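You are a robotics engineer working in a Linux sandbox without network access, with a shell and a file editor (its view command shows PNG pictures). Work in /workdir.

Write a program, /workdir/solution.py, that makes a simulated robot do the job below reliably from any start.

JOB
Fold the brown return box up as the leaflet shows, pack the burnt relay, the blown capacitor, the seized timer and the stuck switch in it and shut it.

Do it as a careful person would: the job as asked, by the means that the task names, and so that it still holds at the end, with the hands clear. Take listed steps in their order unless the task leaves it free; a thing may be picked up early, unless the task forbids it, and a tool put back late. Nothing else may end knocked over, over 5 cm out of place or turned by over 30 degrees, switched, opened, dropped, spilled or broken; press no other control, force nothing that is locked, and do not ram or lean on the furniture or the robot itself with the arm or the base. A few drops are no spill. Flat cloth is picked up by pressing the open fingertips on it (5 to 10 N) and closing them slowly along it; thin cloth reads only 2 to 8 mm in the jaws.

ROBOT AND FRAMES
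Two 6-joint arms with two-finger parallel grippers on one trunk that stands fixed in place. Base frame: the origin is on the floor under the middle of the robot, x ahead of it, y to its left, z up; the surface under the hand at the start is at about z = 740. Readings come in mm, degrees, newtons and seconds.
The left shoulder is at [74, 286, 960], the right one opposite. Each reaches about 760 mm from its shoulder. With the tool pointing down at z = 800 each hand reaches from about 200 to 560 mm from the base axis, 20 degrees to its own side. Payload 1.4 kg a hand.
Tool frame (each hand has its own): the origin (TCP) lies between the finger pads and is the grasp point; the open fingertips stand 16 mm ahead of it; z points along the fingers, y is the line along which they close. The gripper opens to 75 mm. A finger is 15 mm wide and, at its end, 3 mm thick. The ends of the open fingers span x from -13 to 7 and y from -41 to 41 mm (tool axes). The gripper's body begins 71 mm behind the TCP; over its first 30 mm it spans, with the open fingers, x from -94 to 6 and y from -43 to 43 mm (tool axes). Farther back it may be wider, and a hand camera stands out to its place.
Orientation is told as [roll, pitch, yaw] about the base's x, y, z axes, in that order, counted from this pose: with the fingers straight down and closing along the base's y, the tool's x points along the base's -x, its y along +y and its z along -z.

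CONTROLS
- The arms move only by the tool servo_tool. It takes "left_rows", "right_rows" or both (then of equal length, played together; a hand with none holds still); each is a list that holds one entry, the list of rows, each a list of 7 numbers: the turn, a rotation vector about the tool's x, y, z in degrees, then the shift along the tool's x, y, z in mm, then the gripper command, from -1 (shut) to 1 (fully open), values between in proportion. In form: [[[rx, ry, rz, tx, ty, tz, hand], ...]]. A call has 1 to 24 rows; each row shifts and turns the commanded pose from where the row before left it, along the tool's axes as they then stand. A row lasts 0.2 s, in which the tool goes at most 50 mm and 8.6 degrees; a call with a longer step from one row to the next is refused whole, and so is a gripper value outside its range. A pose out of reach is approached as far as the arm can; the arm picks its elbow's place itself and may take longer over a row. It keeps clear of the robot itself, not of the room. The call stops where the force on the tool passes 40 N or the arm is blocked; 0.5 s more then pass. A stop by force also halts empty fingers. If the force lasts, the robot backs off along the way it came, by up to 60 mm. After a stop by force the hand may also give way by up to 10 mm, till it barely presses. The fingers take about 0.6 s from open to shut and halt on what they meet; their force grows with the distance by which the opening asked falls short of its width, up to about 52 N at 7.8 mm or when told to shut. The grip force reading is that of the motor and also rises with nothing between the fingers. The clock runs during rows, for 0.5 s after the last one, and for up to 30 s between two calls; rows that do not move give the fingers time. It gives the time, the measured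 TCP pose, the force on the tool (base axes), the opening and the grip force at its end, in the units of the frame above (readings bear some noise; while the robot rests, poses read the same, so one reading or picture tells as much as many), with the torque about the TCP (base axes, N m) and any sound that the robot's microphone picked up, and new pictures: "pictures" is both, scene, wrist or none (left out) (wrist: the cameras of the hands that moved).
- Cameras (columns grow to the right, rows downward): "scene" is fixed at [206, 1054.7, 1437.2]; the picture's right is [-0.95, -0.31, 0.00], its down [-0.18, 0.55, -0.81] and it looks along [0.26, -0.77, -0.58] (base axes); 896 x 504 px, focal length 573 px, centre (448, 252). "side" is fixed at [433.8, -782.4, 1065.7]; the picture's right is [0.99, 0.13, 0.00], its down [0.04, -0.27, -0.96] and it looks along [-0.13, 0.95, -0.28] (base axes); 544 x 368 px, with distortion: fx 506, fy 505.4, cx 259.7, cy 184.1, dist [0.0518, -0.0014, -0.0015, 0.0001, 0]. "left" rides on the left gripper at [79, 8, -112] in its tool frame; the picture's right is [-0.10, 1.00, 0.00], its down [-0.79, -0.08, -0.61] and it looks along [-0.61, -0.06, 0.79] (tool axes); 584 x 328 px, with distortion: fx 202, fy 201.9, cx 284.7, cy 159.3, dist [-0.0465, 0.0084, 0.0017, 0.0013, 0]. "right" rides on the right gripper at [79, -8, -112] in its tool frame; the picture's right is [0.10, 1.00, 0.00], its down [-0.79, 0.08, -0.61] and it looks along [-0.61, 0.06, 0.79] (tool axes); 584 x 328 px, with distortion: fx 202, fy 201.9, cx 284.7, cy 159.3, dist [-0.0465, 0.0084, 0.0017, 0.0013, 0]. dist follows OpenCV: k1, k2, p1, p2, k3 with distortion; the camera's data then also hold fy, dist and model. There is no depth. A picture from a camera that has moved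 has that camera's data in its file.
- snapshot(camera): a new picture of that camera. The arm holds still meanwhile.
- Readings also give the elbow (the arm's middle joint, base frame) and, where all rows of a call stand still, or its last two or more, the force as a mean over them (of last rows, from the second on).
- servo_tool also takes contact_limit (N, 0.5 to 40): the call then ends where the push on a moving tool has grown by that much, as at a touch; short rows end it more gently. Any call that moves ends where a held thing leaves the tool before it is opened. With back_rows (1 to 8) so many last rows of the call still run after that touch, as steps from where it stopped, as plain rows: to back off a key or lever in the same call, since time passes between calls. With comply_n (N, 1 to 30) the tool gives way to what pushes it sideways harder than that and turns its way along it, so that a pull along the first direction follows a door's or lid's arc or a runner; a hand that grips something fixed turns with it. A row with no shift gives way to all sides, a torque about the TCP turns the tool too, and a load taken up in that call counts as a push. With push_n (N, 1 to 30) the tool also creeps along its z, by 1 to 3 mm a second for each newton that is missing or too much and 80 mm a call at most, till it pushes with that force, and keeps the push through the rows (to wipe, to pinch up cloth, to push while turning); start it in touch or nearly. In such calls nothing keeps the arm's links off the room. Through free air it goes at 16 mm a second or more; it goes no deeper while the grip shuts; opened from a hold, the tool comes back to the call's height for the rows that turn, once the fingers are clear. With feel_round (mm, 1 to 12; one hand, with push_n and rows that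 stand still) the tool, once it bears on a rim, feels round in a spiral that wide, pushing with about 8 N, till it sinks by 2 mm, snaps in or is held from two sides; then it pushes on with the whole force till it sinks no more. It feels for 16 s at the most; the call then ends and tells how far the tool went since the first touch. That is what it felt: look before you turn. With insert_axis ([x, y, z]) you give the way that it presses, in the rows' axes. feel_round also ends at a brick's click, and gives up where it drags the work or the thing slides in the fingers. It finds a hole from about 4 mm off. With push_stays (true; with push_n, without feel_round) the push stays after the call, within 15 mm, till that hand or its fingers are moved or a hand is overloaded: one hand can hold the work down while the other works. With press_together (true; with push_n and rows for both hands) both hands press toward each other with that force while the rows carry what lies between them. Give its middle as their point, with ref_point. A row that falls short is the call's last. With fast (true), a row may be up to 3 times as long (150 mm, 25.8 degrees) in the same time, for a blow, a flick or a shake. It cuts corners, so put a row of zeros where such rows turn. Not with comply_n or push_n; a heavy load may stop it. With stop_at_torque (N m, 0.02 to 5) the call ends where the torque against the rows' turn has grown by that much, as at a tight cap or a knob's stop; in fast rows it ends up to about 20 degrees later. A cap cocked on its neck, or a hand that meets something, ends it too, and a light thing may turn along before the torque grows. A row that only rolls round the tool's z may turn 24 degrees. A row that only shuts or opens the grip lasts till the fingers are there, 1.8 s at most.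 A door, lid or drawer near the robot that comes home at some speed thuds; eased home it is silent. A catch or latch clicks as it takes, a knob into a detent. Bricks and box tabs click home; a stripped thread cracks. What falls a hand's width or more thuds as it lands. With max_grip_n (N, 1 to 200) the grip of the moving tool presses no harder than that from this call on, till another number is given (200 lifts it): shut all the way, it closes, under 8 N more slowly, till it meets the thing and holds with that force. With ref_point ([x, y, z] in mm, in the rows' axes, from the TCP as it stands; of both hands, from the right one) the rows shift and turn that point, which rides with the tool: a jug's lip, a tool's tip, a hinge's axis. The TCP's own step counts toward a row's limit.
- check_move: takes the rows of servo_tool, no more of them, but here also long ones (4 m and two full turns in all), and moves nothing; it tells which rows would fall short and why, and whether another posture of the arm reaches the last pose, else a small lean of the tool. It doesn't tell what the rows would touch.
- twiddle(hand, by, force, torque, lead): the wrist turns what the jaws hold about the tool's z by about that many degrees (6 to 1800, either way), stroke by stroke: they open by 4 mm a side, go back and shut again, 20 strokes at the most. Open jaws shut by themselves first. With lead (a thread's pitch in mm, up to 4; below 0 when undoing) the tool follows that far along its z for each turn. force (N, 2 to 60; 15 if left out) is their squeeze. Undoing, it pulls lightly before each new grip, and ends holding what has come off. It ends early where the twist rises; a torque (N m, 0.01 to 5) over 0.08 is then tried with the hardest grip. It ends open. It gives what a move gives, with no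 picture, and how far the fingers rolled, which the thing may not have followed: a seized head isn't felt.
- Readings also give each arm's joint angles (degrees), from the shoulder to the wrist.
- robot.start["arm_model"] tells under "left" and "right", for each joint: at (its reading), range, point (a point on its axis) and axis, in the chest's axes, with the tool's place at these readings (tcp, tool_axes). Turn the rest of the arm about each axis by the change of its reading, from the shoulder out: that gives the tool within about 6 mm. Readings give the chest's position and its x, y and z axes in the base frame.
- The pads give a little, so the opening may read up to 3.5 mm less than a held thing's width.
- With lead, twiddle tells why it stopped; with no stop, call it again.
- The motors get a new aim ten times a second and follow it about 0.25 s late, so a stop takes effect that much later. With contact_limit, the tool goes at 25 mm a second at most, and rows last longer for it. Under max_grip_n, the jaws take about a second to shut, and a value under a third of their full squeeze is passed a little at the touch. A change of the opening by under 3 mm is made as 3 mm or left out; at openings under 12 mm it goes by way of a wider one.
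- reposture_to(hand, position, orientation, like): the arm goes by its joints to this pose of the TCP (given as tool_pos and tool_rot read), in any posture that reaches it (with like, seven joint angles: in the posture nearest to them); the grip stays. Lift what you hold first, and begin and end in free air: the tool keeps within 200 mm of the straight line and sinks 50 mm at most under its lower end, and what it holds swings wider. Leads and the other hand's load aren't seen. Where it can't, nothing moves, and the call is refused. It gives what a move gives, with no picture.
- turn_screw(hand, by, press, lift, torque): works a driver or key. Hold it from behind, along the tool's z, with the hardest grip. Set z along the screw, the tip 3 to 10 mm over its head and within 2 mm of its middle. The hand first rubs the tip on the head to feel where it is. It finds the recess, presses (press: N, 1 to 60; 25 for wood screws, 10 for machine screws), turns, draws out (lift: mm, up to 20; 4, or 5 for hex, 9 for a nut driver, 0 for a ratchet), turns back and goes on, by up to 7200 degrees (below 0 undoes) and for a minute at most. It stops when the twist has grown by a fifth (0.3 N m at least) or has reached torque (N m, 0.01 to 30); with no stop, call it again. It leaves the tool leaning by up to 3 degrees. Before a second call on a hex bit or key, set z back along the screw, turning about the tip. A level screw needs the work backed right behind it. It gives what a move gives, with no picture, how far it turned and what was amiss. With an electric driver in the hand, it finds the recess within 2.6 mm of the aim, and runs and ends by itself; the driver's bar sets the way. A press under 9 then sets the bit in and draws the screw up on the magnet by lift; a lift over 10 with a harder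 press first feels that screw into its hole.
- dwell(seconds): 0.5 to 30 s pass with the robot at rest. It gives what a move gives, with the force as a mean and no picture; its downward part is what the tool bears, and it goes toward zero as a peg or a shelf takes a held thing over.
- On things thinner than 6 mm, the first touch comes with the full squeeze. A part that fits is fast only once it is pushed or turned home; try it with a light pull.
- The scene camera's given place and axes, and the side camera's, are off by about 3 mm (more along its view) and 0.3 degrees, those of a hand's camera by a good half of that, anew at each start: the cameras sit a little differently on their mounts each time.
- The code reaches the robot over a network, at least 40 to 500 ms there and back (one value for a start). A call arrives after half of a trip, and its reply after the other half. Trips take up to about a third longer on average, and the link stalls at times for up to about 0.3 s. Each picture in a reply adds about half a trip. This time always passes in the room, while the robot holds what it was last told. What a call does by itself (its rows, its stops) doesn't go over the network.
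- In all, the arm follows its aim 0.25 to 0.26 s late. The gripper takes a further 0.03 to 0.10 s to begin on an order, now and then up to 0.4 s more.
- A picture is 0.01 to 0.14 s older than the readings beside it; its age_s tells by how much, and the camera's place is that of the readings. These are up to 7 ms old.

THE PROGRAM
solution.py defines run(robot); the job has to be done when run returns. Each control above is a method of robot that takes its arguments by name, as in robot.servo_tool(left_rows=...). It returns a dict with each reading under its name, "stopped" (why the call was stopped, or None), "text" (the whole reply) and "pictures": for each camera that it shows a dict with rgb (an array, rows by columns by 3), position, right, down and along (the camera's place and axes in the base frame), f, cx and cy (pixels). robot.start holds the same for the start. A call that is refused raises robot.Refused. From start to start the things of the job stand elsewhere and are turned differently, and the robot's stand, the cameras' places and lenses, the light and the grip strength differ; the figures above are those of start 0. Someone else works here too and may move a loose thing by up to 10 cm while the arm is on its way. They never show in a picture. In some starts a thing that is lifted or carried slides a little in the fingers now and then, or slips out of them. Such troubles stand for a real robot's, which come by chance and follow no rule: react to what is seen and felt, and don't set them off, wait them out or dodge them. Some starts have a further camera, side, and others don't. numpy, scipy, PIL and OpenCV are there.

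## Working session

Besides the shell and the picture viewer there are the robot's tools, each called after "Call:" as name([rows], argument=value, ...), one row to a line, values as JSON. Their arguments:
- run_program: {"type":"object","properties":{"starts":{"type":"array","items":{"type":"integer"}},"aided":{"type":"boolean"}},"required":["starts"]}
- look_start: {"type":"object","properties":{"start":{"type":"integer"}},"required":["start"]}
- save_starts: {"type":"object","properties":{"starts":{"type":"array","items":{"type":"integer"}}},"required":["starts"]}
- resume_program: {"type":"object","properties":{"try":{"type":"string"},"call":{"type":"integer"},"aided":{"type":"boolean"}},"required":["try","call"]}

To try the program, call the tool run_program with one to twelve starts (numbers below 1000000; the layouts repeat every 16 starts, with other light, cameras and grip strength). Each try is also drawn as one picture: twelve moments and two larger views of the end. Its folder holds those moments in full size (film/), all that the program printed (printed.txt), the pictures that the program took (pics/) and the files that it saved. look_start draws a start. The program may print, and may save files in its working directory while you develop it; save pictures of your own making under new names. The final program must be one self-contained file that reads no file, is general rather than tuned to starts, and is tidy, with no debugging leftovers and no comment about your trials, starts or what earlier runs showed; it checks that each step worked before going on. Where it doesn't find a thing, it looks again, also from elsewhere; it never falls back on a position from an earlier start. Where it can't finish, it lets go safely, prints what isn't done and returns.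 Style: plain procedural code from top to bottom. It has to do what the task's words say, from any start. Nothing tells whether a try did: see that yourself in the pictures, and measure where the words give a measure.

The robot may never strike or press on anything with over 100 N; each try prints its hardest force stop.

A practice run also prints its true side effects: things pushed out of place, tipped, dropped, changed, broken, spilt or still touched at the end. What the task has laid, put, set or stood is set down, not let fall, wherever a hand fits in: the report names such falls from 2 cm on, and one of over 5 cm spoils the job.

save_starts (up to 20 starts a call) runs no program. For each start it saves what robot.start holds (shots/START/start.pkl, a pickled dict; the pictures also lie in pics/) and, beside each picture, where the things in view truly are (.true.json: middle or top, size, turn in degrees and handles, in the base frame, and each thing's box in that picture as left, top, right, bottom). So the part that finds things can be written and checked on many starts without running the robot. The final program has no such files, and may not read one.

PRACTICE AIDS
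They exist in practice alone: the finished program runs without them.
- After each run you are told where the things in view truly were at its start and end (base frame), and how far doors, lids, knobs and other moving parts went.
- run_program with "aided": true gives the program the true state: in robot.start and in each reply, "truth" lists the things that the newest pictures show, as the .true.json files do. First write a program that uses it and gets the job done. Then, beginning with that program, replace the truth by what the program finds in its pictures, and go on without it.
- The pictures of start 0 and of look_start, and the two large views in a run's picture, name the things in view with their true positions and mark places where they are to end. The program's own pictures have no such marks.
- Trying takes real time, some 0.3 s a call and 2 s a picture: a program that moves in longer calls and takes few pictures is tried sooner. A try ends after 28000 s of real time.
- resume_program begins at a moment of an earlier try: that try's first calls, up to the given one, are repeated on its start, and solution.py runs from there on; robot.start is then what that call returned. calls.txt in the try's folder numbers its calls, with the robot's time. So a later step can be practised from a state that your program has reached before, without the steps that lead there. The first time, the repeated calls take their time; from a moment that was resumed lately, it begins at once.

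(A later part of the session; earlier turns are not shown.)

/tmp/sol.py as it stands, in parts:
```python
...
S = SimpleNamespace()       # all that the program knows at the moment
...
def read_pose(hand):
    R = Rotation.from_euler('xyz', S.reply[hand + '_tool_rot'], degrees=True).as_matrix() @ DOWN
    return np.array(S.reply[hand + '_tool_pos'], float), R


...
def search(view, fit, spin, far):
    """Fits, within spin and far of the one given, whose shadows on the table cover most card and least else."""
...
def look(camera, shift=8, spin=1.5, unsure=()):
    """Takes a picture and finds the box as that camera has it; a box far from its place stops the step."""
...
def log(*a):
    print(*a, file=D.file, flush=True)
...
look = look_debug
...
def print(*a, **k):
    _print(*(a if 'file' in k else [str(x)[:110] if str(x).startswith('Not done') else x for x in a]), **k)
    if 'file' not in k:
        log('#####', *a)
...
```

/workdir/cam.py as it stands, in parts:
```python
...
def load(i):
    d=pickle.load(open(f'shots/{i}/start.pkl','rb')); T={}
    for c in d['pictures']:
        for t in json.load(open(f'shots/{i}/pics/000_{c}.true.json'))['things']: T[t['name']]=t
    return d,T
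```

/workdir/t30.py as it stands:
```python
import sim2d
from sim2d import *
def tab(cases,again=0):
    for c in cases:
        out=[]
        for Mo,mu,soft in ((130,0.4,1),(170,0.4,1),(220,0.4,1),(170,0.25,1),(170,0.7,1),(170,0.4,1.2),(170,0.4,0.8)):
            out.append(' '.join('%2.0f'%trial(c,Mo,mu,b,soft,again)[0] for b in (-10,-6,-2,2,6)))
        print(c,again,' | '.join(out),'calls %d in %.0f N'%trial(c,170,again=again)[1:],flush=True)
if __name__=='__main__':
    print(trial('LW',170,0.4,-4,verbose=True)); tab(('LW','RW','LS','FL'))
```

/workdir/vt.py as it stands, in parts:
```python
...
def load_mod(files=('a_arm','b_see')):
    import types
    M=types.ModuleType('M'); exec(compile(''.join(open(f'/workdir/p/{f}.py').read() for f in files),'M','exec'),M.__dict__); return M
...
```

```bash
cd /workdir; cat vt.py | head -30; cat > t32.py <<'EOF'
import sys,re,glob
from vt import *
M=load_mod(('a_arm','b_see','c_look','d_parts','e_fold')); S=M.S
for s in (176,179,181,183,185,187,189,191):
    d=f'runs/064_start{s}'; L=open(d+'/log.txt').read()
    for step,hand in ((12,'right'),(13,'left'),(14,'left')):
        m=re.search(r'===== %d .*?\n(.*?)(=====|\Z)'%step,L,re.S)
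        if not m: continue
        txt=m[1]
        n=int(re.search(r'(\d+) +fold_on_lid>look',txt)[1])
        cam,r,st=pickle.load(open(f'{d}/shot{n:03d}.pkl','rb'))
        vars(S).update(st); S.reply=r
        p,R=M.read_pose(hand)
        err=re.search(r'fold_on_lid>look.*\n.*err(\S+) off(\S+) good (\S+)',txt)
        low=((M.BULK-M.TIP)@R.T)[:,2]
        gu=re.search(r'get_under r\d+ (\S+) (\S+) (\S+)',txt)
        pr=re.findall(r'sweep r\d+ [LR](\S+) e\S+ F\(\S+,(\d+)\)',txt)
        pr=[a for a,f in pr if int(f)>=9][:1]
        print(s,step,'axis',np.round(R[:,2],2),'low',np.round(low.min()),low.argmin(),'err',err[1],err[2],err[3],gu[1],gu[3],'press',pr, 'sweeps',txt.count('fold_on_lid>look')//2)
EOF
python3 t32.py
```

```text
import numpy as np, cv2, pickle, time
def load_mod(files=('a_arm','b_see')):
    import types
    M=types.ModuleType('M'); exec(compile(''.join(open(f'/workdir/p/{f}.py').read() for f in files),'M','exec'),M.__dict__); return M
def draw(M,view,fit,scale=2,txt=''):
    im=cv2.resize(cv2.cvtColor(view.rgb,cv2.COLOR_RGB2BGR),None,fx=scale,fy=scale,interpolation=cv2.INTER_CUBIC)
    m=cv2.resize(view.free,None,fx=scale,fy=scale)<0.5; im[m,1]=np.minimum(255,im[m,1].astype(int)+25)
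    e=M.visible_edges(view,fit)
    if len(e.rim):
        s=M.edge_strength(view,e,1).max(1)
        for p,r,k in zip(M.project(view,e.points),e.rim,s):
            c=((0,255,0) if r else (255,255,0)) if k>0.3 else ((0,0,255) if r else (255,0,255))
            cv2.circle(im,tuple(np.round((p+0.5)*scale-0.5).astype(int)),1,c,-1)
    cv2.putText(im,txt,(4,im.shape[0]-8),cv2.FONT_HERSHEY_SIMPLEX,0.45,(255,255,255),1,cv2.LINE_AA)
    return im
np.set_printoptions(precision=1,suppress=True,linewidth=200)
def shot(M,d,n):
    cam,r,st=pickle.load(open(f'/workdir/runs/{d}/shot{int(n):03d}.pkl','rb'))
    vars(M.S).update({'camera':'scene','compared':set(),'offset':{c:np.zeros(3) for c in ('scene','left','right')},**st}); M.S.reply=r
    return M.make_view(cam,r['pictures'][cam]),{t['name']:t for t in r.get('truth') or []}
ALL=('a_arm','b_see','c_look','d_parts','e_fold')
176 12 axis [ 0.3  0.7 -0.6] low 20.0 4 err (2,3,-1) (-1,-8,1) 0.96 R(154,214,4) F(0,-5,6) press ['(81,209,-1)'] sweeps 2
176 13 axis [ 0.5 -0.5 -0.7] low 23.0 11 err (3,1,0) (0,-6,-7) 0.03 L(-160,213,-5) F(-0,-0,1) press ['(-67,221,8)'] sweeps 2
176 14 axis [ 0.  -0.7 -0.7] low 28.0 11 err (1,4,-1) (-1,-6,-7) 0.77 L(0,351,2) F(2,2,1) press [] sweeps 1
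179 12 axis [ 0.3  0.7 -0.7] low 23.0 4 err (1,3,-0) (1,-5,-3) 0.26 R(154,219,0) F(1,-3,4) press ['(61,213,4)'] sweeps 1
179 13 axis [ 0.5 -0.6 -0.7] low 23.0 11 err (-3,-0,-3) (-0,1,2) 0.93 L(-149,217,8) F(-8,-4,12) press ['(-52,219,9)'] sweeps 1
179 14 axis [ 0.  -0.7 -0.7] low 26.0 10 err (-3,-4,-1) (1,1,2) 0.65 L(-1,347,1) F(-2,1,5) press [] sweeps 1
181 12 axis [ 0.3  0.7 -0.6] low 20.0 4 err (-2,-3,1) (18,-18,0) 0.00 R(152,221,3) F(1,-2,6) press ['(73,215,4)'] sweeps 2
181 13 axis [ 0.5 -0.6 -0.7] low 23.0 11 err (-2,0,-4) (11,-23,2) 0.66 L(-156,212,4) F(-5,-3,7) press ['(-78,210,-0)'] sweeps 2
181 14 axis [-0.  -0.7 -0.7] low 28.0 11 err (-4,-2,-2) (14,-26,2) 0.65 L(-3,352,2) F(-1,0,5) press [] sweeps 1
183 12 axis [ 0.3  0.7 -0.6] low 21.0 4 err (1,4,-3) (2,10,-0) 0.35 R(153,216,3) F(2,-2,3) press ['(79,212,0)'] sweeps 2
183 13 axis [ 0.5 -0.5 -0.7] low 23.0 11 err (-1,-3,1) (-7,-1,1) 0.88 L(-151,219,11) F(-6,-4,10) press ['(-77,208,5)'] sweeps 9
185 12 axis [ 0.3  0.7 -0.6] low 21.0 4 err (2,2,0) (10,-12,1) 0.97 R(153,219,4) F(2,-6,7) press ['(56,220,4)'] sweeps 1
185 13 axis [ 0.5 -0.6 -0.7] low 22.0 11 err (-0,3,1) (16,3,-5) 0.05 L(-157,211,-4) F(-0,-2,3) press ['(-61,219,5)'] sweeps 2
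185 14 axis [-0.  -0.7 -0.7] low 28.0 11 err (-1,7,1) (16,2,-5) 0.79 L(-3,350,7) F(-2,1,5) press [] sweeps 1
187 12 axis [ 0.3  0.7 -0.6] low 20.0 4 err (-3,-1,-1) (-3,-13,-4) 0.02 R(154,219,0) F(2,-2,3) press ['(58,217,9)'] sweeps 1
187 13 axis [ 0.5 -0.6 -0.7] low 23.0 11 err (1,-0,-3) (-1,-17,-0) 0.04 L(-158,213,3) F(-3,-1,5) press ['(-55,214,8)'] sweeps 1
187 14 axis [-0.  -0.7 -0.7] low 28.0 11 err (-0,-2,-3) (-0,-18,-0) 0.57 L(-2,351,-1) F(-1,1,4) press [] sweeps 1
189 12 axis [ 0.3  0.7 -0.6] low 21.0 4 err (-1,-2,1) (-4,1,-3) 0.91 R(150,218,2) F(1,-3,5) press ['(62,221,8)'] sweeps 1
189 13 axis [ 0.5 -0.6 -0.7] low 23.0 11 err (-4,2,-0) (-2,-5,5) 0.44 L(-156,215,8) F(-4,-0,6) press ['(-77,207,-0)'] sweeps 9
191 12 axis [ 0.3  0.7 -0.6] low 21.0 4 err (0,1,0) (26,13,-1) 0.97 R(152,220,2) F(1,-2,4) press ['(83,212,1)'] sweeps 2
191 13 axis [ 0.5 -0.6 -0.7] low 23.0 11 err (4,-2,-5) (22,13,-4) 0.04 L(-156,217,2) F(-4,-2,6) press ['(-60,214,11)'] sweeps 1
191 14 axis [-0.  -0.7 -0.7] low 28.0 11 err (1,-4,-5) (23,11,-4) 0.56 L(-4,352,-1) F(-2,2,4) press [] sweeps 1
```

```bash
cd /workdir; for s in 176 179 181 183 185 187 189 191; do a=$(grep "===== 12 " runs/064_start$s/log.txt | awk '{print $NF}'); b=$(grep "===== 14 " runs/064_start$s/log.txt | awk '{print $NF}'); [ -z "$b" ] && b=$(grep "===== 13 " runs/064_start$s/log.txt | awk '{print $NF}'); echo -n "== $s"; ./lg 064_start$s $a $b | awk '/get_under/{ if(!g){split($3,q,/[,()]/); printf "\n z0=%s:", q[4]}; g=1; next} /sweep/{g=0; split($3,q,/[,()]/); split($4,e,/[,()]/); if (q[4]<90) printf " (%d,%d|%d,%d)", (q[2]<0?-q[2]:q[2])-87, q[4], (q[2]<0?-e[2]:e[2]), e[4]; next} /^[0-9]+ [rl]: [LR]W=/{printf " => %s", $3}'; echo; done
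```

```text
== 176
 z0=4: (18,10|11,-26) (17,17|17,-27) (7,25|24,-23) (-9,30|28,-10) (-6,-1|17,42) => RW=54
 z0=5: (18,18|2,-6) (14,26|9,-10) (6,33|15,-4) (-3,33|21,-4) (-8,34|27,-6) (-9,33|32,-9) (-14,34|32,-9) (-32,7|-8,51) => RW=94
 z0=-5: (26,5|21,-26) (27,13|35,-31) (13,28|37,-23) (-1,35|44,-2) (-25,34|32,-9) => LW=68
 z0=-5: (21,15|6,-1) (15,26|15,-1) (8,32|24,4) (1,31|32,0) (-4,29|37,-6) (-11,30|36,-8) (-20,8|-16,56) => LW=95
== 179
 z0=0: (21,4|13,-27) (18,12|16,-29) (12,20|25,-25) (-4,26|30,-13) (-7,26|39,-13) (-10,26|43,-16) (-26,4|-3,50) => RW=95
 z0=8: (31,14|24,-32) (29,19|32,-39) (22,29|39,-40) (-6,42|34,-24) (-17,40|36,-14) (-35,9|-29,43) => LW=93
== 181
 z0=3: (16,9|8,-26) (15,18|17,-24) (3,30|22,-14) (-14,33|24,-6) (-14,4|7,45) => RW=53
 z0=4: (16,16|-1,-6) (11,29|6,-6) (1,36|12,1) (-9,38|16,1) (-13,37|19,-1) (-13,37|22,-2) (-14,38|24,-3) (-14,37|26,-4) (-15,37|28,-5) (-15,38|30,-5) (-28,8|-6,49) => RW=92
 z0=4: (22,13|17,-30) (21,21|28,-33) (7,34|31,-24) (-12,37|31,-9) (-9,0|-3,42) => LW=55
 z0=5: (20,22|5,-5) (13,33|11,-5) (5,36|18,-2) (-6,37|23,-4) (-11,36|28,-8) (-12,36|32,-11) (-13,36|36,-13) (-15,37|37,-15) (-34,8|-28,52) => LW=93
== 183
 z0=3: (16,7|8,-27) (15,13|15,-29) (9,20|24,-25) (-9,27|24,-13) (-8,0|17,46) => RW=54
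 z0=3: (16,14|-1,-9) (13,21|8,-12) (7,27|15,-9) (0,28|22,-8) (-6,28|30,-11) (-8,27|36,-14) (-11,28|40,-16) (-25,6|-1,53) => RW=96
== 185
 z0=4: (21,9|13,-27) (19,16|17,-28) (11,23|26,-26) (-5,29|29,-13) (-12,31|34,-12) (-31,4|-8,45) => RW=93
 z0=-4: (26,4|21,-29) (24,15|29,-31) (12,29|36,-20) (-6,34|37,-3) (-24,36|27,-6) => LW=62
 z0=-4: (22,17|7,0) (13,31|12,1) (-2,38|13,9) (-5,32|19,2) (-6,32|25,-1) (-7,31|29,-4) (-9,31|33,-6) (-10,31|35,-8) (-26,5|-21,55) => LW=93
== 187
 z0=0: (17,7|9,-25) (15,16|18,-24) (2,27|23,-14) (-5,29|35,-8) (-6,29|41,-11) (-7,29|47,-14) (-9,29|51,-16) (-13,30|52,-17) (-29,9|-9,53) => RW=94
 z0=3: (23,13|18,-27) (23,21|32,-30) (8,33|33,-22) (-11,36|34,-7) (-14,36|34,-10) (-32,8|-27,50) => LW=93
== 189
 z0=2: (21,8|13,-27) (18,16|18,-27) (6,27|24,-19) (-7,30|32,-9) (-8,30|39,-11) (-8,30|44,-14) (-11,31|47,-15) (-25,8|-4,50) => RW=94
== 191
 z0=2: (19,8|11,-26) (18,15|18,-28) (9,23|24,-24) (-7,27|29,-12) (-9,27|36,-14) (-4,1|18,44) => RW=55
 z0=3: (17,15|1,-7) (13,27|7,-8) (4,33|15,-2) (-6,33|19,-3) (-9,33|25,-5) (-11,33|30,-7) (-11,33|34,-9) (-16,34|34,-10) (-33,8|-11,51) => RW=94
 z0=2: (25,13|20,-27) (23,21|32,-30) (8,34|34,-21) (-7,38|38,-6) (-13,36|39,-12) (-27,11|-23,51) => LW=94
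```

```bash
cd /workdir; cat sim2d.py; cat t31.py | head -70
```

```text
"""planar model of a panel, a wedge finger and the soft arm; runs the real sweep()"""
from vt import *
import math, sys
M=load_mod(ALL); S=M.S; Rot=M.Rotation
class World:
    def __init__(s,hand,K,L,Mo,mu,bias,a0,soft,verbose):
        s.h,s.L,s.Mo,s.mu,s.soft,s.v=hand,L,Mo,mu,soft,verbose
        s.o=K.middle+bias*K.out; s.o[2]=741.5; s.B=np.array([K.out,M.UP]); s.ax=np.cross(K.out,M.UP)
        s.a=s.rest=math.radians(a0); s.peak=a0/0.575+10.5 if a0 else 0; s.d=np.zeros(3); s.t=0; s.lift=0; s.maxin=0; s.calls=0; s.last=None; s.wedge=0.25+0.35*np.degrees(Rot.from_matrix(K.swing).magnitude())/57.3; s.tx=None
    def rows(s,p0,R0,p1,R1,n=260):
        q,_=M.posture(s.h,p1+R1@M.TIP,R1); _,_,at,al=M.arm_pose(s.h,q)
        J=np.vstack([s.B@np.cross(al,p1+R1@M.TIP-at).T,al@s.ax]); C=(J/M.STIFFNESS/1000*s.soft)@J.T
        def pl(p,R): z=s.B@R[:,2]; return np.r_[s.B@(p+R@M.TIP-s.o),math.atan2(-z[1],-z[0])]
        A,Bq=pl(p0,R0),pl(p1,R1); C=C.tolist(); d=s.d.tolist(); A=A.tolist(); Bq=Bq.tolist()
        for i in range(n):
            k=min(1,(i+1)/n*1.3); x,z,th=[A[j]+(Bq[j]-A[j])*k+d[j] for j in range(3)]; z-=4
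            if s.lift>0 and s.pinning: s.lift=max(0,s.lift-0.05)
            z-=s.lift; fx=fz=m=Ma=0; f=th+s.wedge; ux,uz=math.cos(f),math.sin(f); nx,nz=-uz,ux
            ca,sa=math.cos(s.a),math.sin(s.a); ex,ez=s.L*ca,s.L*sa; con=None
            t=(ex-x)*ux+(ez-z)*uz; pen=2.5+1.5-((ex-x)*nx+(ez-z)*nz)
            r=x*ca+z*sa; pen2=4+(-x*sa+z*ca)
            if t>0 and 0<pen<9 and f>=s.a: con=(pen,nx,nz,ex,ez,t,ux,uz,1)
            elif r<s.L and 0<pen2<9: con=(pen2,-sa,ca,x,z,r,ca,sa,2)
            elif t<=0 and r>=s.L and math.hypot(ex-x,ez-z)<4:
                h=math.hypot(ex-x,ez-z); con=(4-h,(ex-x)/h,(ez-z)/h,ex,ez,0,0,0,3)
            if con:
                pen,cx,cz,px,pz,t,tx,tz,kind=con; N=4*pen
                if s.last!=kind: s.t=t
                T=max(-s.mu*N,min(s.mu*N,3*(t-s.t))); s.t=t-T/3
                if kind==1: T=-T
                wx,wz=N*cx+T*tx,N*cz+T*tz; Ma=px*wz-pz*wx; fx,fz=-wx,-wz; m=(px-x)*fz-(pz-z)*fx; s.maxin=max(s.maxin,-wx)
            s.last=con and con[-1]
            if z+s.lift<1:
                N=3*(1-z-s.lift); fz+=N
                if s.tx is None: s.tx=x
                T=max(-0.5*N,min(0.5*N,3*(x-s.tx))); s.tx=x-T/3; fx-=T
            else: s.tx=None
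            deg=math.degrees(s.a); s.peak=max(s.peak,deg); s.rest=max(0,0.575*(s.peak-10.5))
            top=s.Mo*(0.85+0.3*s.peak/150)*min(1,max(s.peak,1)/10.5); Mr=top*(deg-s.rest)/max(s.peak-s.rest,1)
            s.a=min(3.02,s.a+(Ma-Mr)*4e-5)
            for j in range(3):
                e=C[j][0]*fx+C[j][1]*fz+C[j][2]*m-d[j]; d[j]+=0.016*e
        s.d=np.array(d)
    def pose(s):
        p,R=S.command[s.h]; tipp=p+R@M.TIP+s.d[:2]@s.B-4*M.UP; R=M.turn(s.ax,math.degrees(s.d[2])+1e-9)@R
        return tipp-R@M.TIP,R
def play(plans,**o):
    for h,poses in plans.items():
        for p,R,g in poses: W.rows(*S.command[h],p,R); S.command[h]=(p,R)
        W.rows(p,R,p,R,400); W.calls+=1
        if W.v: print('   tip',W.B@(M.tip(h)-W.o),'lag',W.B@M.lag(h),'wing %.0f'%math.degrees(W.a),'contact',W.last,'t %.0f'%W.t)
    return True
M.play=play; M.read_pose=lambda h:W.pose() if h==W.h else (np.zeros(3),np.eye(3))
CASES={'LW':('left',(328,-73,15),86.7,220,42,124,15,18),'RW':('right',(314,-32,-2),86.7,220,42,124,15,18),
       'LS':('left',(400,-10,0),91.5,0,49,126,27,0),'RS':('right',(400,-10,0),91.5,0,49,126,27,0),'FL':('left',(390,-170,88),0,283.7,40,102,0,0)}
def trial(case,Mo=200,mu=0.55,bias=0,soft=1,again=0,verbose=False):
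    global W
    h,pose,u,v,L,peak,press,pitch=CASES[case]; S.margin=10; S.board=np.array([[475,285,740.]]); S.gap={h:0}
    M.believe(np.r_[pose[0],pose[1],740,0,0,0,pose[2],np.zeros(14)]); s=M.SIGN[h]
    K=M.crease(M.at(u*s,v,1.5),S.V if case=='FL' else s*S.U); p,R,_=M.sweeping_start(h,K,L,pitch); S.command={h:(p-R@M.TIP,R)}
    side=case[1]=='S'; W=World(h,K,L,Mo,mu,bias,again or 16*side,soft,verbose); W.lift=0 if side else 34; W.pinning=False
    M.get_under(h,K,L,*([] if side else [DEPTH])); ANCHOR and not side and ANCHOR(h,K); W.pinning=True; M.move(h,[M.to(None,rows=3)]); n=W.calls
    M.sweep(h,K,L,again,press)
    return 0.575*(W.peak-10.5),W.calls-n,W.maxin
DEPTH=17; ANCHOR=None
def table(cases=CASES,agains=(0,)):
    for c in cases:
      for again in agains:
        out=[]
        for Mo,mu,soft in ((150,0.55,1),(200,0.55,1),(250,0.55,1),(200,0.35,1),(200,0.9,1),(200,0.55,1.2),(200,0.55,0.8)):
            out.append(' '.join('%3.0f'%trial(c,Mo,mu,b,soft,again)[0] for b in (-7,-3,2,7)))
        print(c,again,' | '.join(out),'calls %d in %.0f N'%trial(c,again=again)[1:],flush=True)
if __name__=='__main__':
    print(trial('LW',verbose=True)); print(trial('RW',verbose=True)); table()
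import sim2d
from t30 import *
sim2d.DEPTH=16
sim2d.ANCHOR=lambda h,K: M.move(h,[M.pressing(h,M.arc(K,0,21)+M.lag(h)*[1,1,0],M.finger(h,K,0),-7*M.UP-1.5*K.out)],step=12)
print(trial('LW',200,0.4,-4,verbose=True)); tab(('LW','RW','LS','FL'))
```

```bash
cd /workdir; ./lg 064_start181 480 556 | grep -vE "^[0-9]+ [rls]:" | sed -E 's/\| TRUE.*tim/| tim/; s/\) (swi|cap|rel)\([^|]*$/)/' | cut -c1-140 | head -75; sed -n '/^def put_down/,/^def /p;/^def carry/,/^def /p;/^def take_part/,/^def /p' p/d_parts.py
```

```text
===== 16 pack the parts after call 480
PARTS rel(577,-259,0) rel(549,-333,178) tim(629,-259,-178) | tim(606,-265,751,179,0)
PARTS cap(567,-261,0) tim(623,-262,-174) rel(543,-332,178) | tim(606,-265,751,179,0)
486 take_part R(189,-72,5) e(4,3,10) F(3,0,3) o60
487 settle R(189,-72,6) e(6,4,10) F(2,1,4) o60
488 grip R(188,-73,5) e(6,4,9) F(0,0,2) o43
489 carry R(182,-73,35) e(-4,1,-10) F(-2,0,-2) o43
490 carry R(41,32,71) e(0,0,-3) F(2,2,-2) o43
492 carry R(50,33,48) e(9,1,14) F(-2,-2,3) o43
493 put_down R(38,36,7) e(7,5,10) F(-2,-1,2) o29
!! ['stopped in row 6 (right hand): the held thing left the tool
PARTS rel(544,-336,184) cap(558,-265,5) swi(637,-339,86) | tim(462,-162,772,-173,70)
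PARTS rel(539,-334,-179) cap(551,-264,4) | tim(462,-162,772,-173,70)
499 take_part R(160,-154,4) e(2,0,9) F(1,1,3) o60
500 settle R(160,-154,4) e(4,0,9) F(2,0,4) o60
501 grip R(160,-157,3) e(4,-3,8) F(0,0,2) o32
502 carry R(154,-156,36) e(-4,-3,-8) F(-1,0,-1) o32
503 carry R(-35,31,71) e(0,-1,-3) F(3,2,0) o32
505 carry R(-33,31,34) e(2,-1,1) F(2,1,-1) o32
506 put_down R(-35,33,5) e(2,0,9) F(0,-1,5) o32
PARTS swi(644,-347,85) | tim(462,-161,772,-173,70)
PARTS swi(629,-343,86) | tim(462,-161,772,-173,70)
512 draw_into_reach R(245,-163,28) e(23,-1,33) F(2,0,6)
513 draw_into_reach R(192,-70,28) e(37,-8,33) F(2,-2,5)
514 draw_into_reach R(191,-72,82) e(-1,-2,-6) F(0,1,-2)
PARTS swi(590,-256,89) cap(549,-260,359) | tim(462,-161,772,-173,70)
PARTS swi(588,-256,89) cap(546,-259,359) | tim(462,-161,772,-173,70)
519 take_part R(201,-76,3) e(1,3,9) F(-3,0,4) o70
520 grip R(202,-81,3) e(2,-2,10) F(-3,-1,1) o41
!! ['stopped in row 1 (right hand): the held thing left the tool
521 carry R(197,-80,38) e(-2,-3,-5) F(-7,-1,0) o41
522 carry R(38,-30,70) e(-2,-3,-4) F(-2,-1,0) o41
524 carry R(42,-26,36) e(1,1,3) F(-1,0,0) o41
525 put_down R(45,-25,8) e(6,3,12) F(-1,0,7) o41
PARTS swi(424,-199,98) rel(362,-135,173) | tim(476,-154,772,179,62)
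SPOTS (218,-361) (484,-132) (458,-98) (328,-251) (512,-239) (463,-171) (418,-291) (602,-363) | tim(476,-154,772,179,62)
PARTS | tim(476,-154,772,179,62)
PARTS swi(428,-204,103) | tim(476,-154,772,179,62)
PARTS cap(543,-253,-4) swi(429,-208,103) cap(488,-130,228) | tim(476,-154,772,179,62)
PARTS cap(540,-258,359) | tim(476,-154,772,179,62)
542 take_part R(136,-83,5) e(1,0,8) F(-3,1,5) o61
543 settle R(136,-82,5) e(-1,-1,8) F(-2,0,5) o61
544 grip R(137,-86,5) e(0,-5,8) F(1,-1,2) o34
545 carry R(136,-84,40) e(-1,-3,-6) F(1,-2,-1) o34
546 carry R(-34,-29,70) e(1,-2,-3) F(-1,1,-1) o34
548 carry R(-34,-28,33) e(2,-1,0) F(-3,-2,1) o34
549 put_down R(-35,-26,5) e(2,0,10) F(-2,-1,7) o34
PARTS cap(375,-193,359) rel(366,-135,-179) swi(441,-194,97) | tim(476,-155,772,179,62)
PARTS | tim(476,-155,772,179,62)
PARTS swi(425,-198,95) cap(365,-193,354) rel(363,-136,173) rel(417,-238,350) tim(484,-142,-168) | tim(476,-155,772,179,62)
===== 17 shut the lid after call 556
def take_part(part, goals, others):
    """Picks a part up. Gives the hand and where to put it, or None if it is no longer or not yet held."""
    relays = [(place, heading(place - shoulder(hand)), 45) for hand in HANDS[::-1] for place in HANDOVER
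              if apart(place, others + [part.place]) > 75 and S.room_at(place)]
    choice = choose_grip(part, goals + relays, others)
    if not choice:
        return draw_into_reach(part, others)
    hand, R, gap, goal, Q = choice
    if hand == 'left':
        rest('right')
    go(hand, part.place + 55 * UP, R, 75, GRASP, 70)
    seen = parts_near(take_view(hand), part.place, 70)
    twist = wrap(seen[0].yaw - part.yaw, 180 if part.name in PARTS else 90) if seen else 90
    if abs(twist) > 20 or apart(part.place, [seen[0].place]) > 28:
        return None
    R = turn(UP, twist) @ R
    part.place = seen[0].place
    ahead = lag(hand, GRASP) * [1, 1, 0]
    move(hand, [to(part.place + ahead + 50 * UP, R, gap), to(part.place + ahead + 26 * UP),
                to(part.place + ahead + 6 * UP, rows=4)], GRASP, step=15)
    S.level = tip(hand, GRASP)[2] - TABLE
    settle(hand, part.place + S.level * UP, GRASP)
    if grip(hand, 20) > THINNEST and S.level < 27:
        S.carrying, S.missed = (hand, part.place, R), []
        if carry(hand, part.place + (S.level + 40) * UP, R, 0):
            return hand, goal, Q
    S.missed.append(R)
    release(hand, 75, 45 * UP)
    return None


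def carry(hand, place, R, clear):
def carry(hand, place, R, clear):
    """Takes the held part to a place. If it slips out, notes where it is to be looked for and tells so."""
    for _ in range(3):
        arrived = move(hand, route(hand, place, R, None, GRASP, clear), GRASP, step=25)
        if (opening(hand) if arrived else grip(hand, 20)) < THINNEST:
            S.carrying = None
            S.spots.append(tip(hand, GRASP) * [1, 1, 0] + TABLE * UP)
            return False
        if np.linalg.norm(tip(hand, GRASP) - place) < 25:
            return True
    raise Trouble('the %s hand was stopped on its way' % hand)


def put_down(hand, place, R, clear):
def put_down(hand, place, R, clear):
    """Sets the held part down and lets it go. Tells whether it was held till then."""
    if not carry(hand, place + (S.level + 25) * UP, R, S.level + clear):
        return False
    move(hand, [to(place + lag(hand, GRASP) * [1, 1, 0] + (S.level - 12) * UP)], GRASP, step=7)
    S.carrying = None
    release(hand, np.clip(opening(hand) + 16, 35, 75), 60 * UP)
    return True


def park_parts():
```

```bash
cd /workdir; wc -l p/*.py; cat p/a_arm.py
```

```text
  338 p/a_arm.py
  245 p/b_see.py
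  294 p/c_look.py
  359 p/d_parts.py
  632 p/e_fold.py
  123 p/z_debug.py
 1991 total
"""Folds the return box as its leaflet shows, packs the four failed parts and shuts it.

Lengths are in mm, angles in degrees, forces in N. Points of the box are told as (u, v, z):
u across it to the right, v from the middle of its floor toward the lid, z up from the table.
"""
from itertools import product
from types import SimpleNamespace

import cv2
import numpy as np
from scipy.spatial.transform import Rotation

TABLE = 740.0
UP = np.array([0.0, 0.0, 1.0])
HANDS = ('left', 'right')
SIGN = {'left': -1, 'right': 1}
OTHER = {'left': 'right', 'right': 'left'}
DOWN = np.diag([-1.0, 1.0, -1.0])       # tool axes with the fingers straight down
TIP = np.array([0.0, 0.0, 16.0])        # the shut fingertips, in tool axes
STIFFNESS = np.array([80, 80, 80, 10, 10, 10.0])        # of the joints, N m per radian
LIMITS = np.array([[-148, 173], [-88, 118], [2, 175], [-88, 88], [2, 178], [-118, 118.0]])
EASY = LIMITS + np.array([[6, -6], [6, -6], [40, -8], [4, -4], [6, -6], [5, -5]])

BULK = np.array([(x, y * side, z) for side in (-1, 1) for x, y, z in (      # corners of a hand and its camera
    (96, 29, -99), (110, 29, -117), (76, 29, -143), (-96, 45, -71), (6, 45, -71), (6, 45, -130), (-80, 45, -130))])
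BALLS = np.array([(4, 50, -3, 43), (4, -50, -3, 43), (-40, 0, -78, 117), (105, 0, -126, 41)])    # its room at the trunk

S = SimpleNamespace()       # all that the program knows at the moment


class Trouble(Exception):
    """A step that could not be done."""


# ---------------------------------------------------------------- geometry

def unit(v):
    v = np.asarray(v, float)
    return v / np.linalg.norm(v, axis=-1, keepdims=True)


def cos(a):
    return np.cos(np.radians(a))


def sin(a):
    return np.sin(np.radians(a))


def heading(v):
    return np.degrees(np.arctan2(v[1], v[0]))


def way(a):
    return np.array([cos(a), sin(a), 0.0])


def wrap(a, period=360):
    return (a + period / 2) % period - period / 2


def apart(place, others):
    """How far a place is from the nearest of some others, as seen from above."""
    return min([np.linalg.norm((place - other)[:2]) for other in others] + [999])


def turn(axis, a):
    return Rotation.from_rotvec(unit(axis) * np.radians(a)).as_matrix()


def upright(yaw=0, lean=0, toward=(1, 0, 0)):
    """Tool axes with the fingers down and turned by yaw, their tips then swung toward a side."""
    return turn(np.cross(toward, UP), lean) @ turn(UP, yaw) @ DOWN


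def shoulder(hand):
    return np.array([60.0, -300.0 * SIGN[hand], TABLE])


def across(hand, place, line, lean=0, toward=None):
    """Tool axes with the jaws closing along a line, the tips swung against it by lean."""
    facing = heading(place - shoulder(hand))
    yaw = facing + wrap(heading(line) - 90 - facing, 180)
    return upright(yaw, lean, -line if toward is None else toward)


# ---------------------------------------------------------------- the arms

def arm_pose(hand, q):
    """TCP, tool axes, and a point and the axis of each joint, at the joint angles q."""
    s = SIGN[hand]
    points = np.array([[60, 0, 919], [80, 0, 960], [80, 0, 1224], [325, 0, 1284], [365, 0, 1210],
                       [325, 0, 1174.7], [280.8, 0, 1043.7]]) - [0, 300 * s, 0]
    axes = np.array([[0, 0, s], [0, 1, 0], [0, 1, 0], [0, 1, 0], [-s, 0, 0], [0, 0, -s]], float)
    turns = Rotation.from_rotvec(axes * np.radians(q - [0, 0, 90, 90, 90, 0])[:, None]).as_matrix()
    R, t, at, along = np.eye(3), np.zeros(3), [], []
    for point, axis, T in zip(points, axes, turns):
        at.append(R @ point + t)
        along.append(R @ axis)
        R, t = R @ T, t + R @ (point - T @ point)
    return R @ points[6] + t, R @ DOWN, np.array(at), np.array(along)


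def joints(hand):
    return np.array(S.reply[hand + '_joint angles'], float)[[0, 1, 3, 4, 5, 6]]


def converge(hand, tcp, R, q):
    """Joint angles near q for a pose, and by how much they miss it."""
    q = np.array(q, float)
    for _ in range(40):
        p, Q, at, along = arm_pose(hand, q)
        miss = np.r_[tcp - p, 200 * Rotation.from_matrix(R @ Q.T).as_rotvec()]
        if np.linalg.norm(miss) < 0.05:
            break
        J = np.vstack([np.cross(along, p - at).T, 200 * along.T])
        step = np.degrees(np.linalg.solve(J.T @ J + 50 * np.eye(6), J.T @ miss))
        q = np.clip(q + step * min(1, 20 / np.abs(step).max()), *LIMITS.T)
    return q, np.linalg.norm(miss)


def posture(hand, place, R, ref=TIP):
    """Joint angles that put the tool's point ref at a place, and by how much they miss it."""
    facing = heading(place - shoulder(hand))
    roll = np.clip(wrap(facing - heading(R[:, 1]) + 90) * SIGN[hand], -110, 110)
    return converge(hand, place - R @ ref, R, [facing * SIGN[hand], 20, 90, 70, 90, roll])


def reaches(hand, place, R, ref=TIP):
    """Whether the arm takes a pose with ease, clear of the table, of the robot's trunk and of the leaflet's board."""
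    x, y, z = (place + (BALLS[:, :3] - ref) @ R.T).T
    beam = np.hypot(np.maximum(x - 120, 0), np.maximum(z - 848, 0)) - BALLS[:, 3]
    column = np.hypot(x[3] - 85, y[3] - shoulder(hand)[1]) - 35
    if (place + (BULK - ref) @ R.T)[:, 2].min() < TABLE + 8 or min(*beam, column) < S.margin:
        return False
    q, miss = posture(hand, np.asarray(place, float), R, ref)
    x, y, z = (S.board[:, None] - arm_pose(hand, q)[2][3:]).T
    board = np.hypot(np.maximum(x * cos(30) - z * sin(30), 0), np.maximum(y, 0))
    return miss < 0.5 and np.all(q > EASY[:, 0]) and np.all(q < EASY[:, 1]) and board.min() > 70


def swing_to_reach(hand, axis, poses, ref=TIP, most=40):
    """The least turn about an axis that lets the arm reach all the poses."""
    for a in sorted(range(-most, most + 1, 5), key=abs):
        T = turn(axis, a)
        if all(reaches(hand, place, T @ R, ref) for place, R in poses):
            return T
    raise Trouble('the %s hand cannot reach its work' % hand)


def read_pose(hand):
    R = Rotation.from_euler('xyz', S.reply[hand + '_tool_rot'], degrees=True).as_matrix() @ DOWN
    return np.array(S.reply[hand + '_tool_pos'], float), R


def tip(hand, ref=TIP):
    p, R = read_pose(hand)
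    return p + R @ ref


def aim(hand, ref=TIP):
    p, R = S.command[hand]
    return p + R @ ref


def force(hand):
    return np.array(S.reply[hand + '_force'], float)


def opening(hand):
    return S.reply[hand + '_opening']


def pad(R, side, gap):
    """The end of the finger that lies toward a side, in tool axes, with the jaws open by gap."""
    return TIP + [0, np.sign(R[:, 1] @ side) * gap / 2, 0]


def to(place, R=None, gap=None, rows=0):
    """A waypoint; what is None stays as it is."""
    return place, R, gap, rows


def pressing(hand, place, R, F, ref=TIP, gap=None, rows=0):
    """The waypoint that makes the soft arm press with the force F while it rests at a place."""
    q, _ = posture(hand, place, R, ref)
    p0, Q0, at, along = arm_pose(hand, q)
    p, Q, _, _ = arm_pose(hand, q + np.degrees(np.cross(along, place - at) @ F / 1000 / STIFFNESS))
    return to(place + p + Q @ ref - p0 - Q0 @ ref, Q @ Q0.T @ R, gap, rows)


def spread(hand, path, ref, step, swing):
    """Poses of the TCP and openings, one for each row, along the waypoints of the point ref."""
    (p, R), gap = S.command[hand], S.gap[hand]
    poses = []
    for place, Q, new_gap, rows in path:
        start = p + R @ ref
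        place = start if place is None else np.asarray(place, float)
        new_gap = gap if new_gap is None else new_gap
        twist = Rotation.from_matrix(R.T @ (R if Q is None else Q)).as_rotvec()
        far, angle = np.linalg.norm(place - start), np.degrees(np.linalg.norm(twist))
        n = int(max(rows - 1, far / step - 0.01, angle / swing, (far + angle) / 48, 0)) + 1
        for k in np.arange(1, n + 1) / n:
            Rk = R @ Rotation.from_rotvec(twist * k).as_matrix()
            poses.append((start + (place - start) * k - Rk @ ref, Rk, gap + (new_gap - gap) * k))
        p, R, gap = poses[-1]
    return poses


def at_trunk():
    return "robot's body" in S.reply['text']


def play(plans, **options):
    """Sends the poses of one hand or both as rows. Tells whether they all ran."""
    total = max(map(len, plans.values()))
    for first in range(0, total, 24):
        rows = {}
        for hand, poses in plans.items():
            rows[hand + '_rows'] = [[]]
            for k in range(first, min(first + 24, total)):
                (p, R), (q, Q, gap) = S.command[hand], poses[min(k, len(poses) - 1)]
                twist = np.degrees(Rotation.from_matrix(R.T @ Q).as_rotvec())
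                row = [*twist, *(R.T @ (q - p)), np.clip(gap / 37.5 - 1, -1, 1)]
                rows[hand + '_rows'][0].append([float(x) for x in row])
                S.command[hand], S.gap[hand] = (q, Q), gap
        S.reply = S.robot.servo_tool(**rows, **options)
        S.clicks += S.reply['text'].count('click')
        S.margin = min(S.margin + 4 * at_trunk(), 32)
        if S.reply['stopped'] or 'out of reach' in S.reply['text']:
            S.command.update({hand: read_pose(hand) for hand in (HANDS if S.reply['stopped'] else plans)})
            for hand in S.pinned.keys() - plans.keys() if S.reply['stopped'] else ():
                move(hand, [pressing(hand, tip(hand), *S.pinned[hand][1:])], step=12)
            return False
    return True


def move(hand, path, ref=TIP, step=25, swing=8, **options):
    return play({hand: spread(hand, path, ref, step, swing)}, **options)


def lifted(hand, place, R, ref, clear):
    """A place raised to a clear height, and drawn in as far as the arm needs there; and the joint angles."""
    place = place + UP * max(0, TABLE + clear - place[2])
    for _ in range(8):
        q, miss = posture(hand, place, R, ref)
        if miss < 1 and q[2] > 30:
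            break
        place = place + 15 * unit((shoulder(hand) - place) * [1, 1, 0])
    return place, q, miss


def route(hand, place, R, gap=None, ref=TIP, clear=100):
    """Waypoints up to a clear height, over by the joints, and down to a place."""
    start, Q = aim(hand, ref), S.command[hand][1]
    if np.linalg.norm((start - place)[:2]) < 30 and np.trace(Q.T @ R) > 2.8:
        return [to(place, R, gap)]
    a, qa, miss = lifted(hand, start, Q, ref, clear)
    if miss > 2:
        a, qa = start, joints(hand)
    b, qb, miss = lifted(hand, place, R, ref, clear)
    if miss > 2:
        raise Trouble('the %s hand cannot reach its work' % hand)
    path = [to(a)] if a[2] > start[2] + 1 else []
    n = int(np.abs(qb - qa).max() / 7) + 1
    for k in range(1, n):
        p, Q, _, _ = arm_pose(hand, qa + (qb - qa) * k / n)
        p = p + Q @ ref
        path.append(to([p[0], p[1], np.clip(p[2], min(a[2], b[2]), max(a[2], b[2]) + 30)], Q))
    return path + [to(b, R, gap)] + ([to(place)] if np.linalg.norm(b - place) > 1 else [])


def go(hand, place, R, gap=None, ref=TIP, clear=100):
    """Takes a hand through free air to a place."""
    for _ in range(2):
        move(hand, route(hand, place, R, gap, ref, clear), ref, step=40, swing=8.4)
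        if np.linalg.norm(tip(hand, ref) - place) < 25:
            return
        S.command[hand] = read_pose(hand)
        if at_trunk():
            move(hand, [to(tip(hand) + [60, 0, 10])])
    raise Trouble('the %s hand was stopped on its way' % hand)


def go_both(left, right, clear=100):
    """Takes both hands through free air, each to its (place, axes, opening)."""
    goals = dict(zip(HANDS, (left, right)))
    play({hand: spread(hand, route(hand, *goal, clear=clear), TIP, 40, 8.4) for hand, goal in goals.items()})
    for hand, goal in goals.items():
        if np.linalg.norm(tip(hand) - goal[0]) > 25:
            go(hand, *goal, clear=clear)


def lag(hand, ref=TIP):
    """How far the command is ahead of where the hand has got to."""
    return aim(hand, ref) - tip(hand, ref)


def settle(hand, place, ref=TIP):
    """Makes up for what a hand in free air falls short of a place."""
    if np.linalg.norm(place - tip(hand, ref)) > 2.5:
        move(hand, [to(place + lag(hand, ref))], ref, step=15)


def grip(hand, newtons):
    move(hand, [to(None, gap=0)], max_grip_n=newtons)
    return opening(hand)


def release(hand, gap, away):
    """Opens the jaws where the hand is and draws it away."""
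    move(hand, [to(None, gap=gap), to(tip(hand) + away)], step=20)


def resting(hand):
    """A place, axes and opening that keep a hand out of the way and out of the pictures."""
    return np.array([215.0, -420.0 * SIGN[hand], TABLE + 190]), upright(-35 * SIGN[hand]), 0


def rest(hand):
    if np.linalg.norm(tip(hand) - resting(hand)[0]) > 40:
        go(hand, *resting(hand), clear=150)


def pin(hand, place, R, push=14, shove=0):
    """Holds the card down with the shut fingers, which stand over the place. That also tells the table's height."""
    ahead, F = lag(hand) * [1, 1, 0], shove - push * UP
    S.pinned[hand] = place, R, F
    if not move(hand, [to(place + ahead + 15 * UP), to(place + ahead - 3 * UP), pressing(hand, place + ahead, R, F)], step=12):
        raise Trouble('the %s hand could not hold the card down' % hand)
    if tip(hand)[2] < TABLE + 16:
        S.offset[hand][2] = tip(hand)[2] - TABLE - 2.5


def unpin(hand):
    if hand in S.pinned:
        place, R, _ = S.pinned.pop(hand)
        move(hand, [to(tip(hand) - 5 * UP, R), to(place + 100 * UP)])
```

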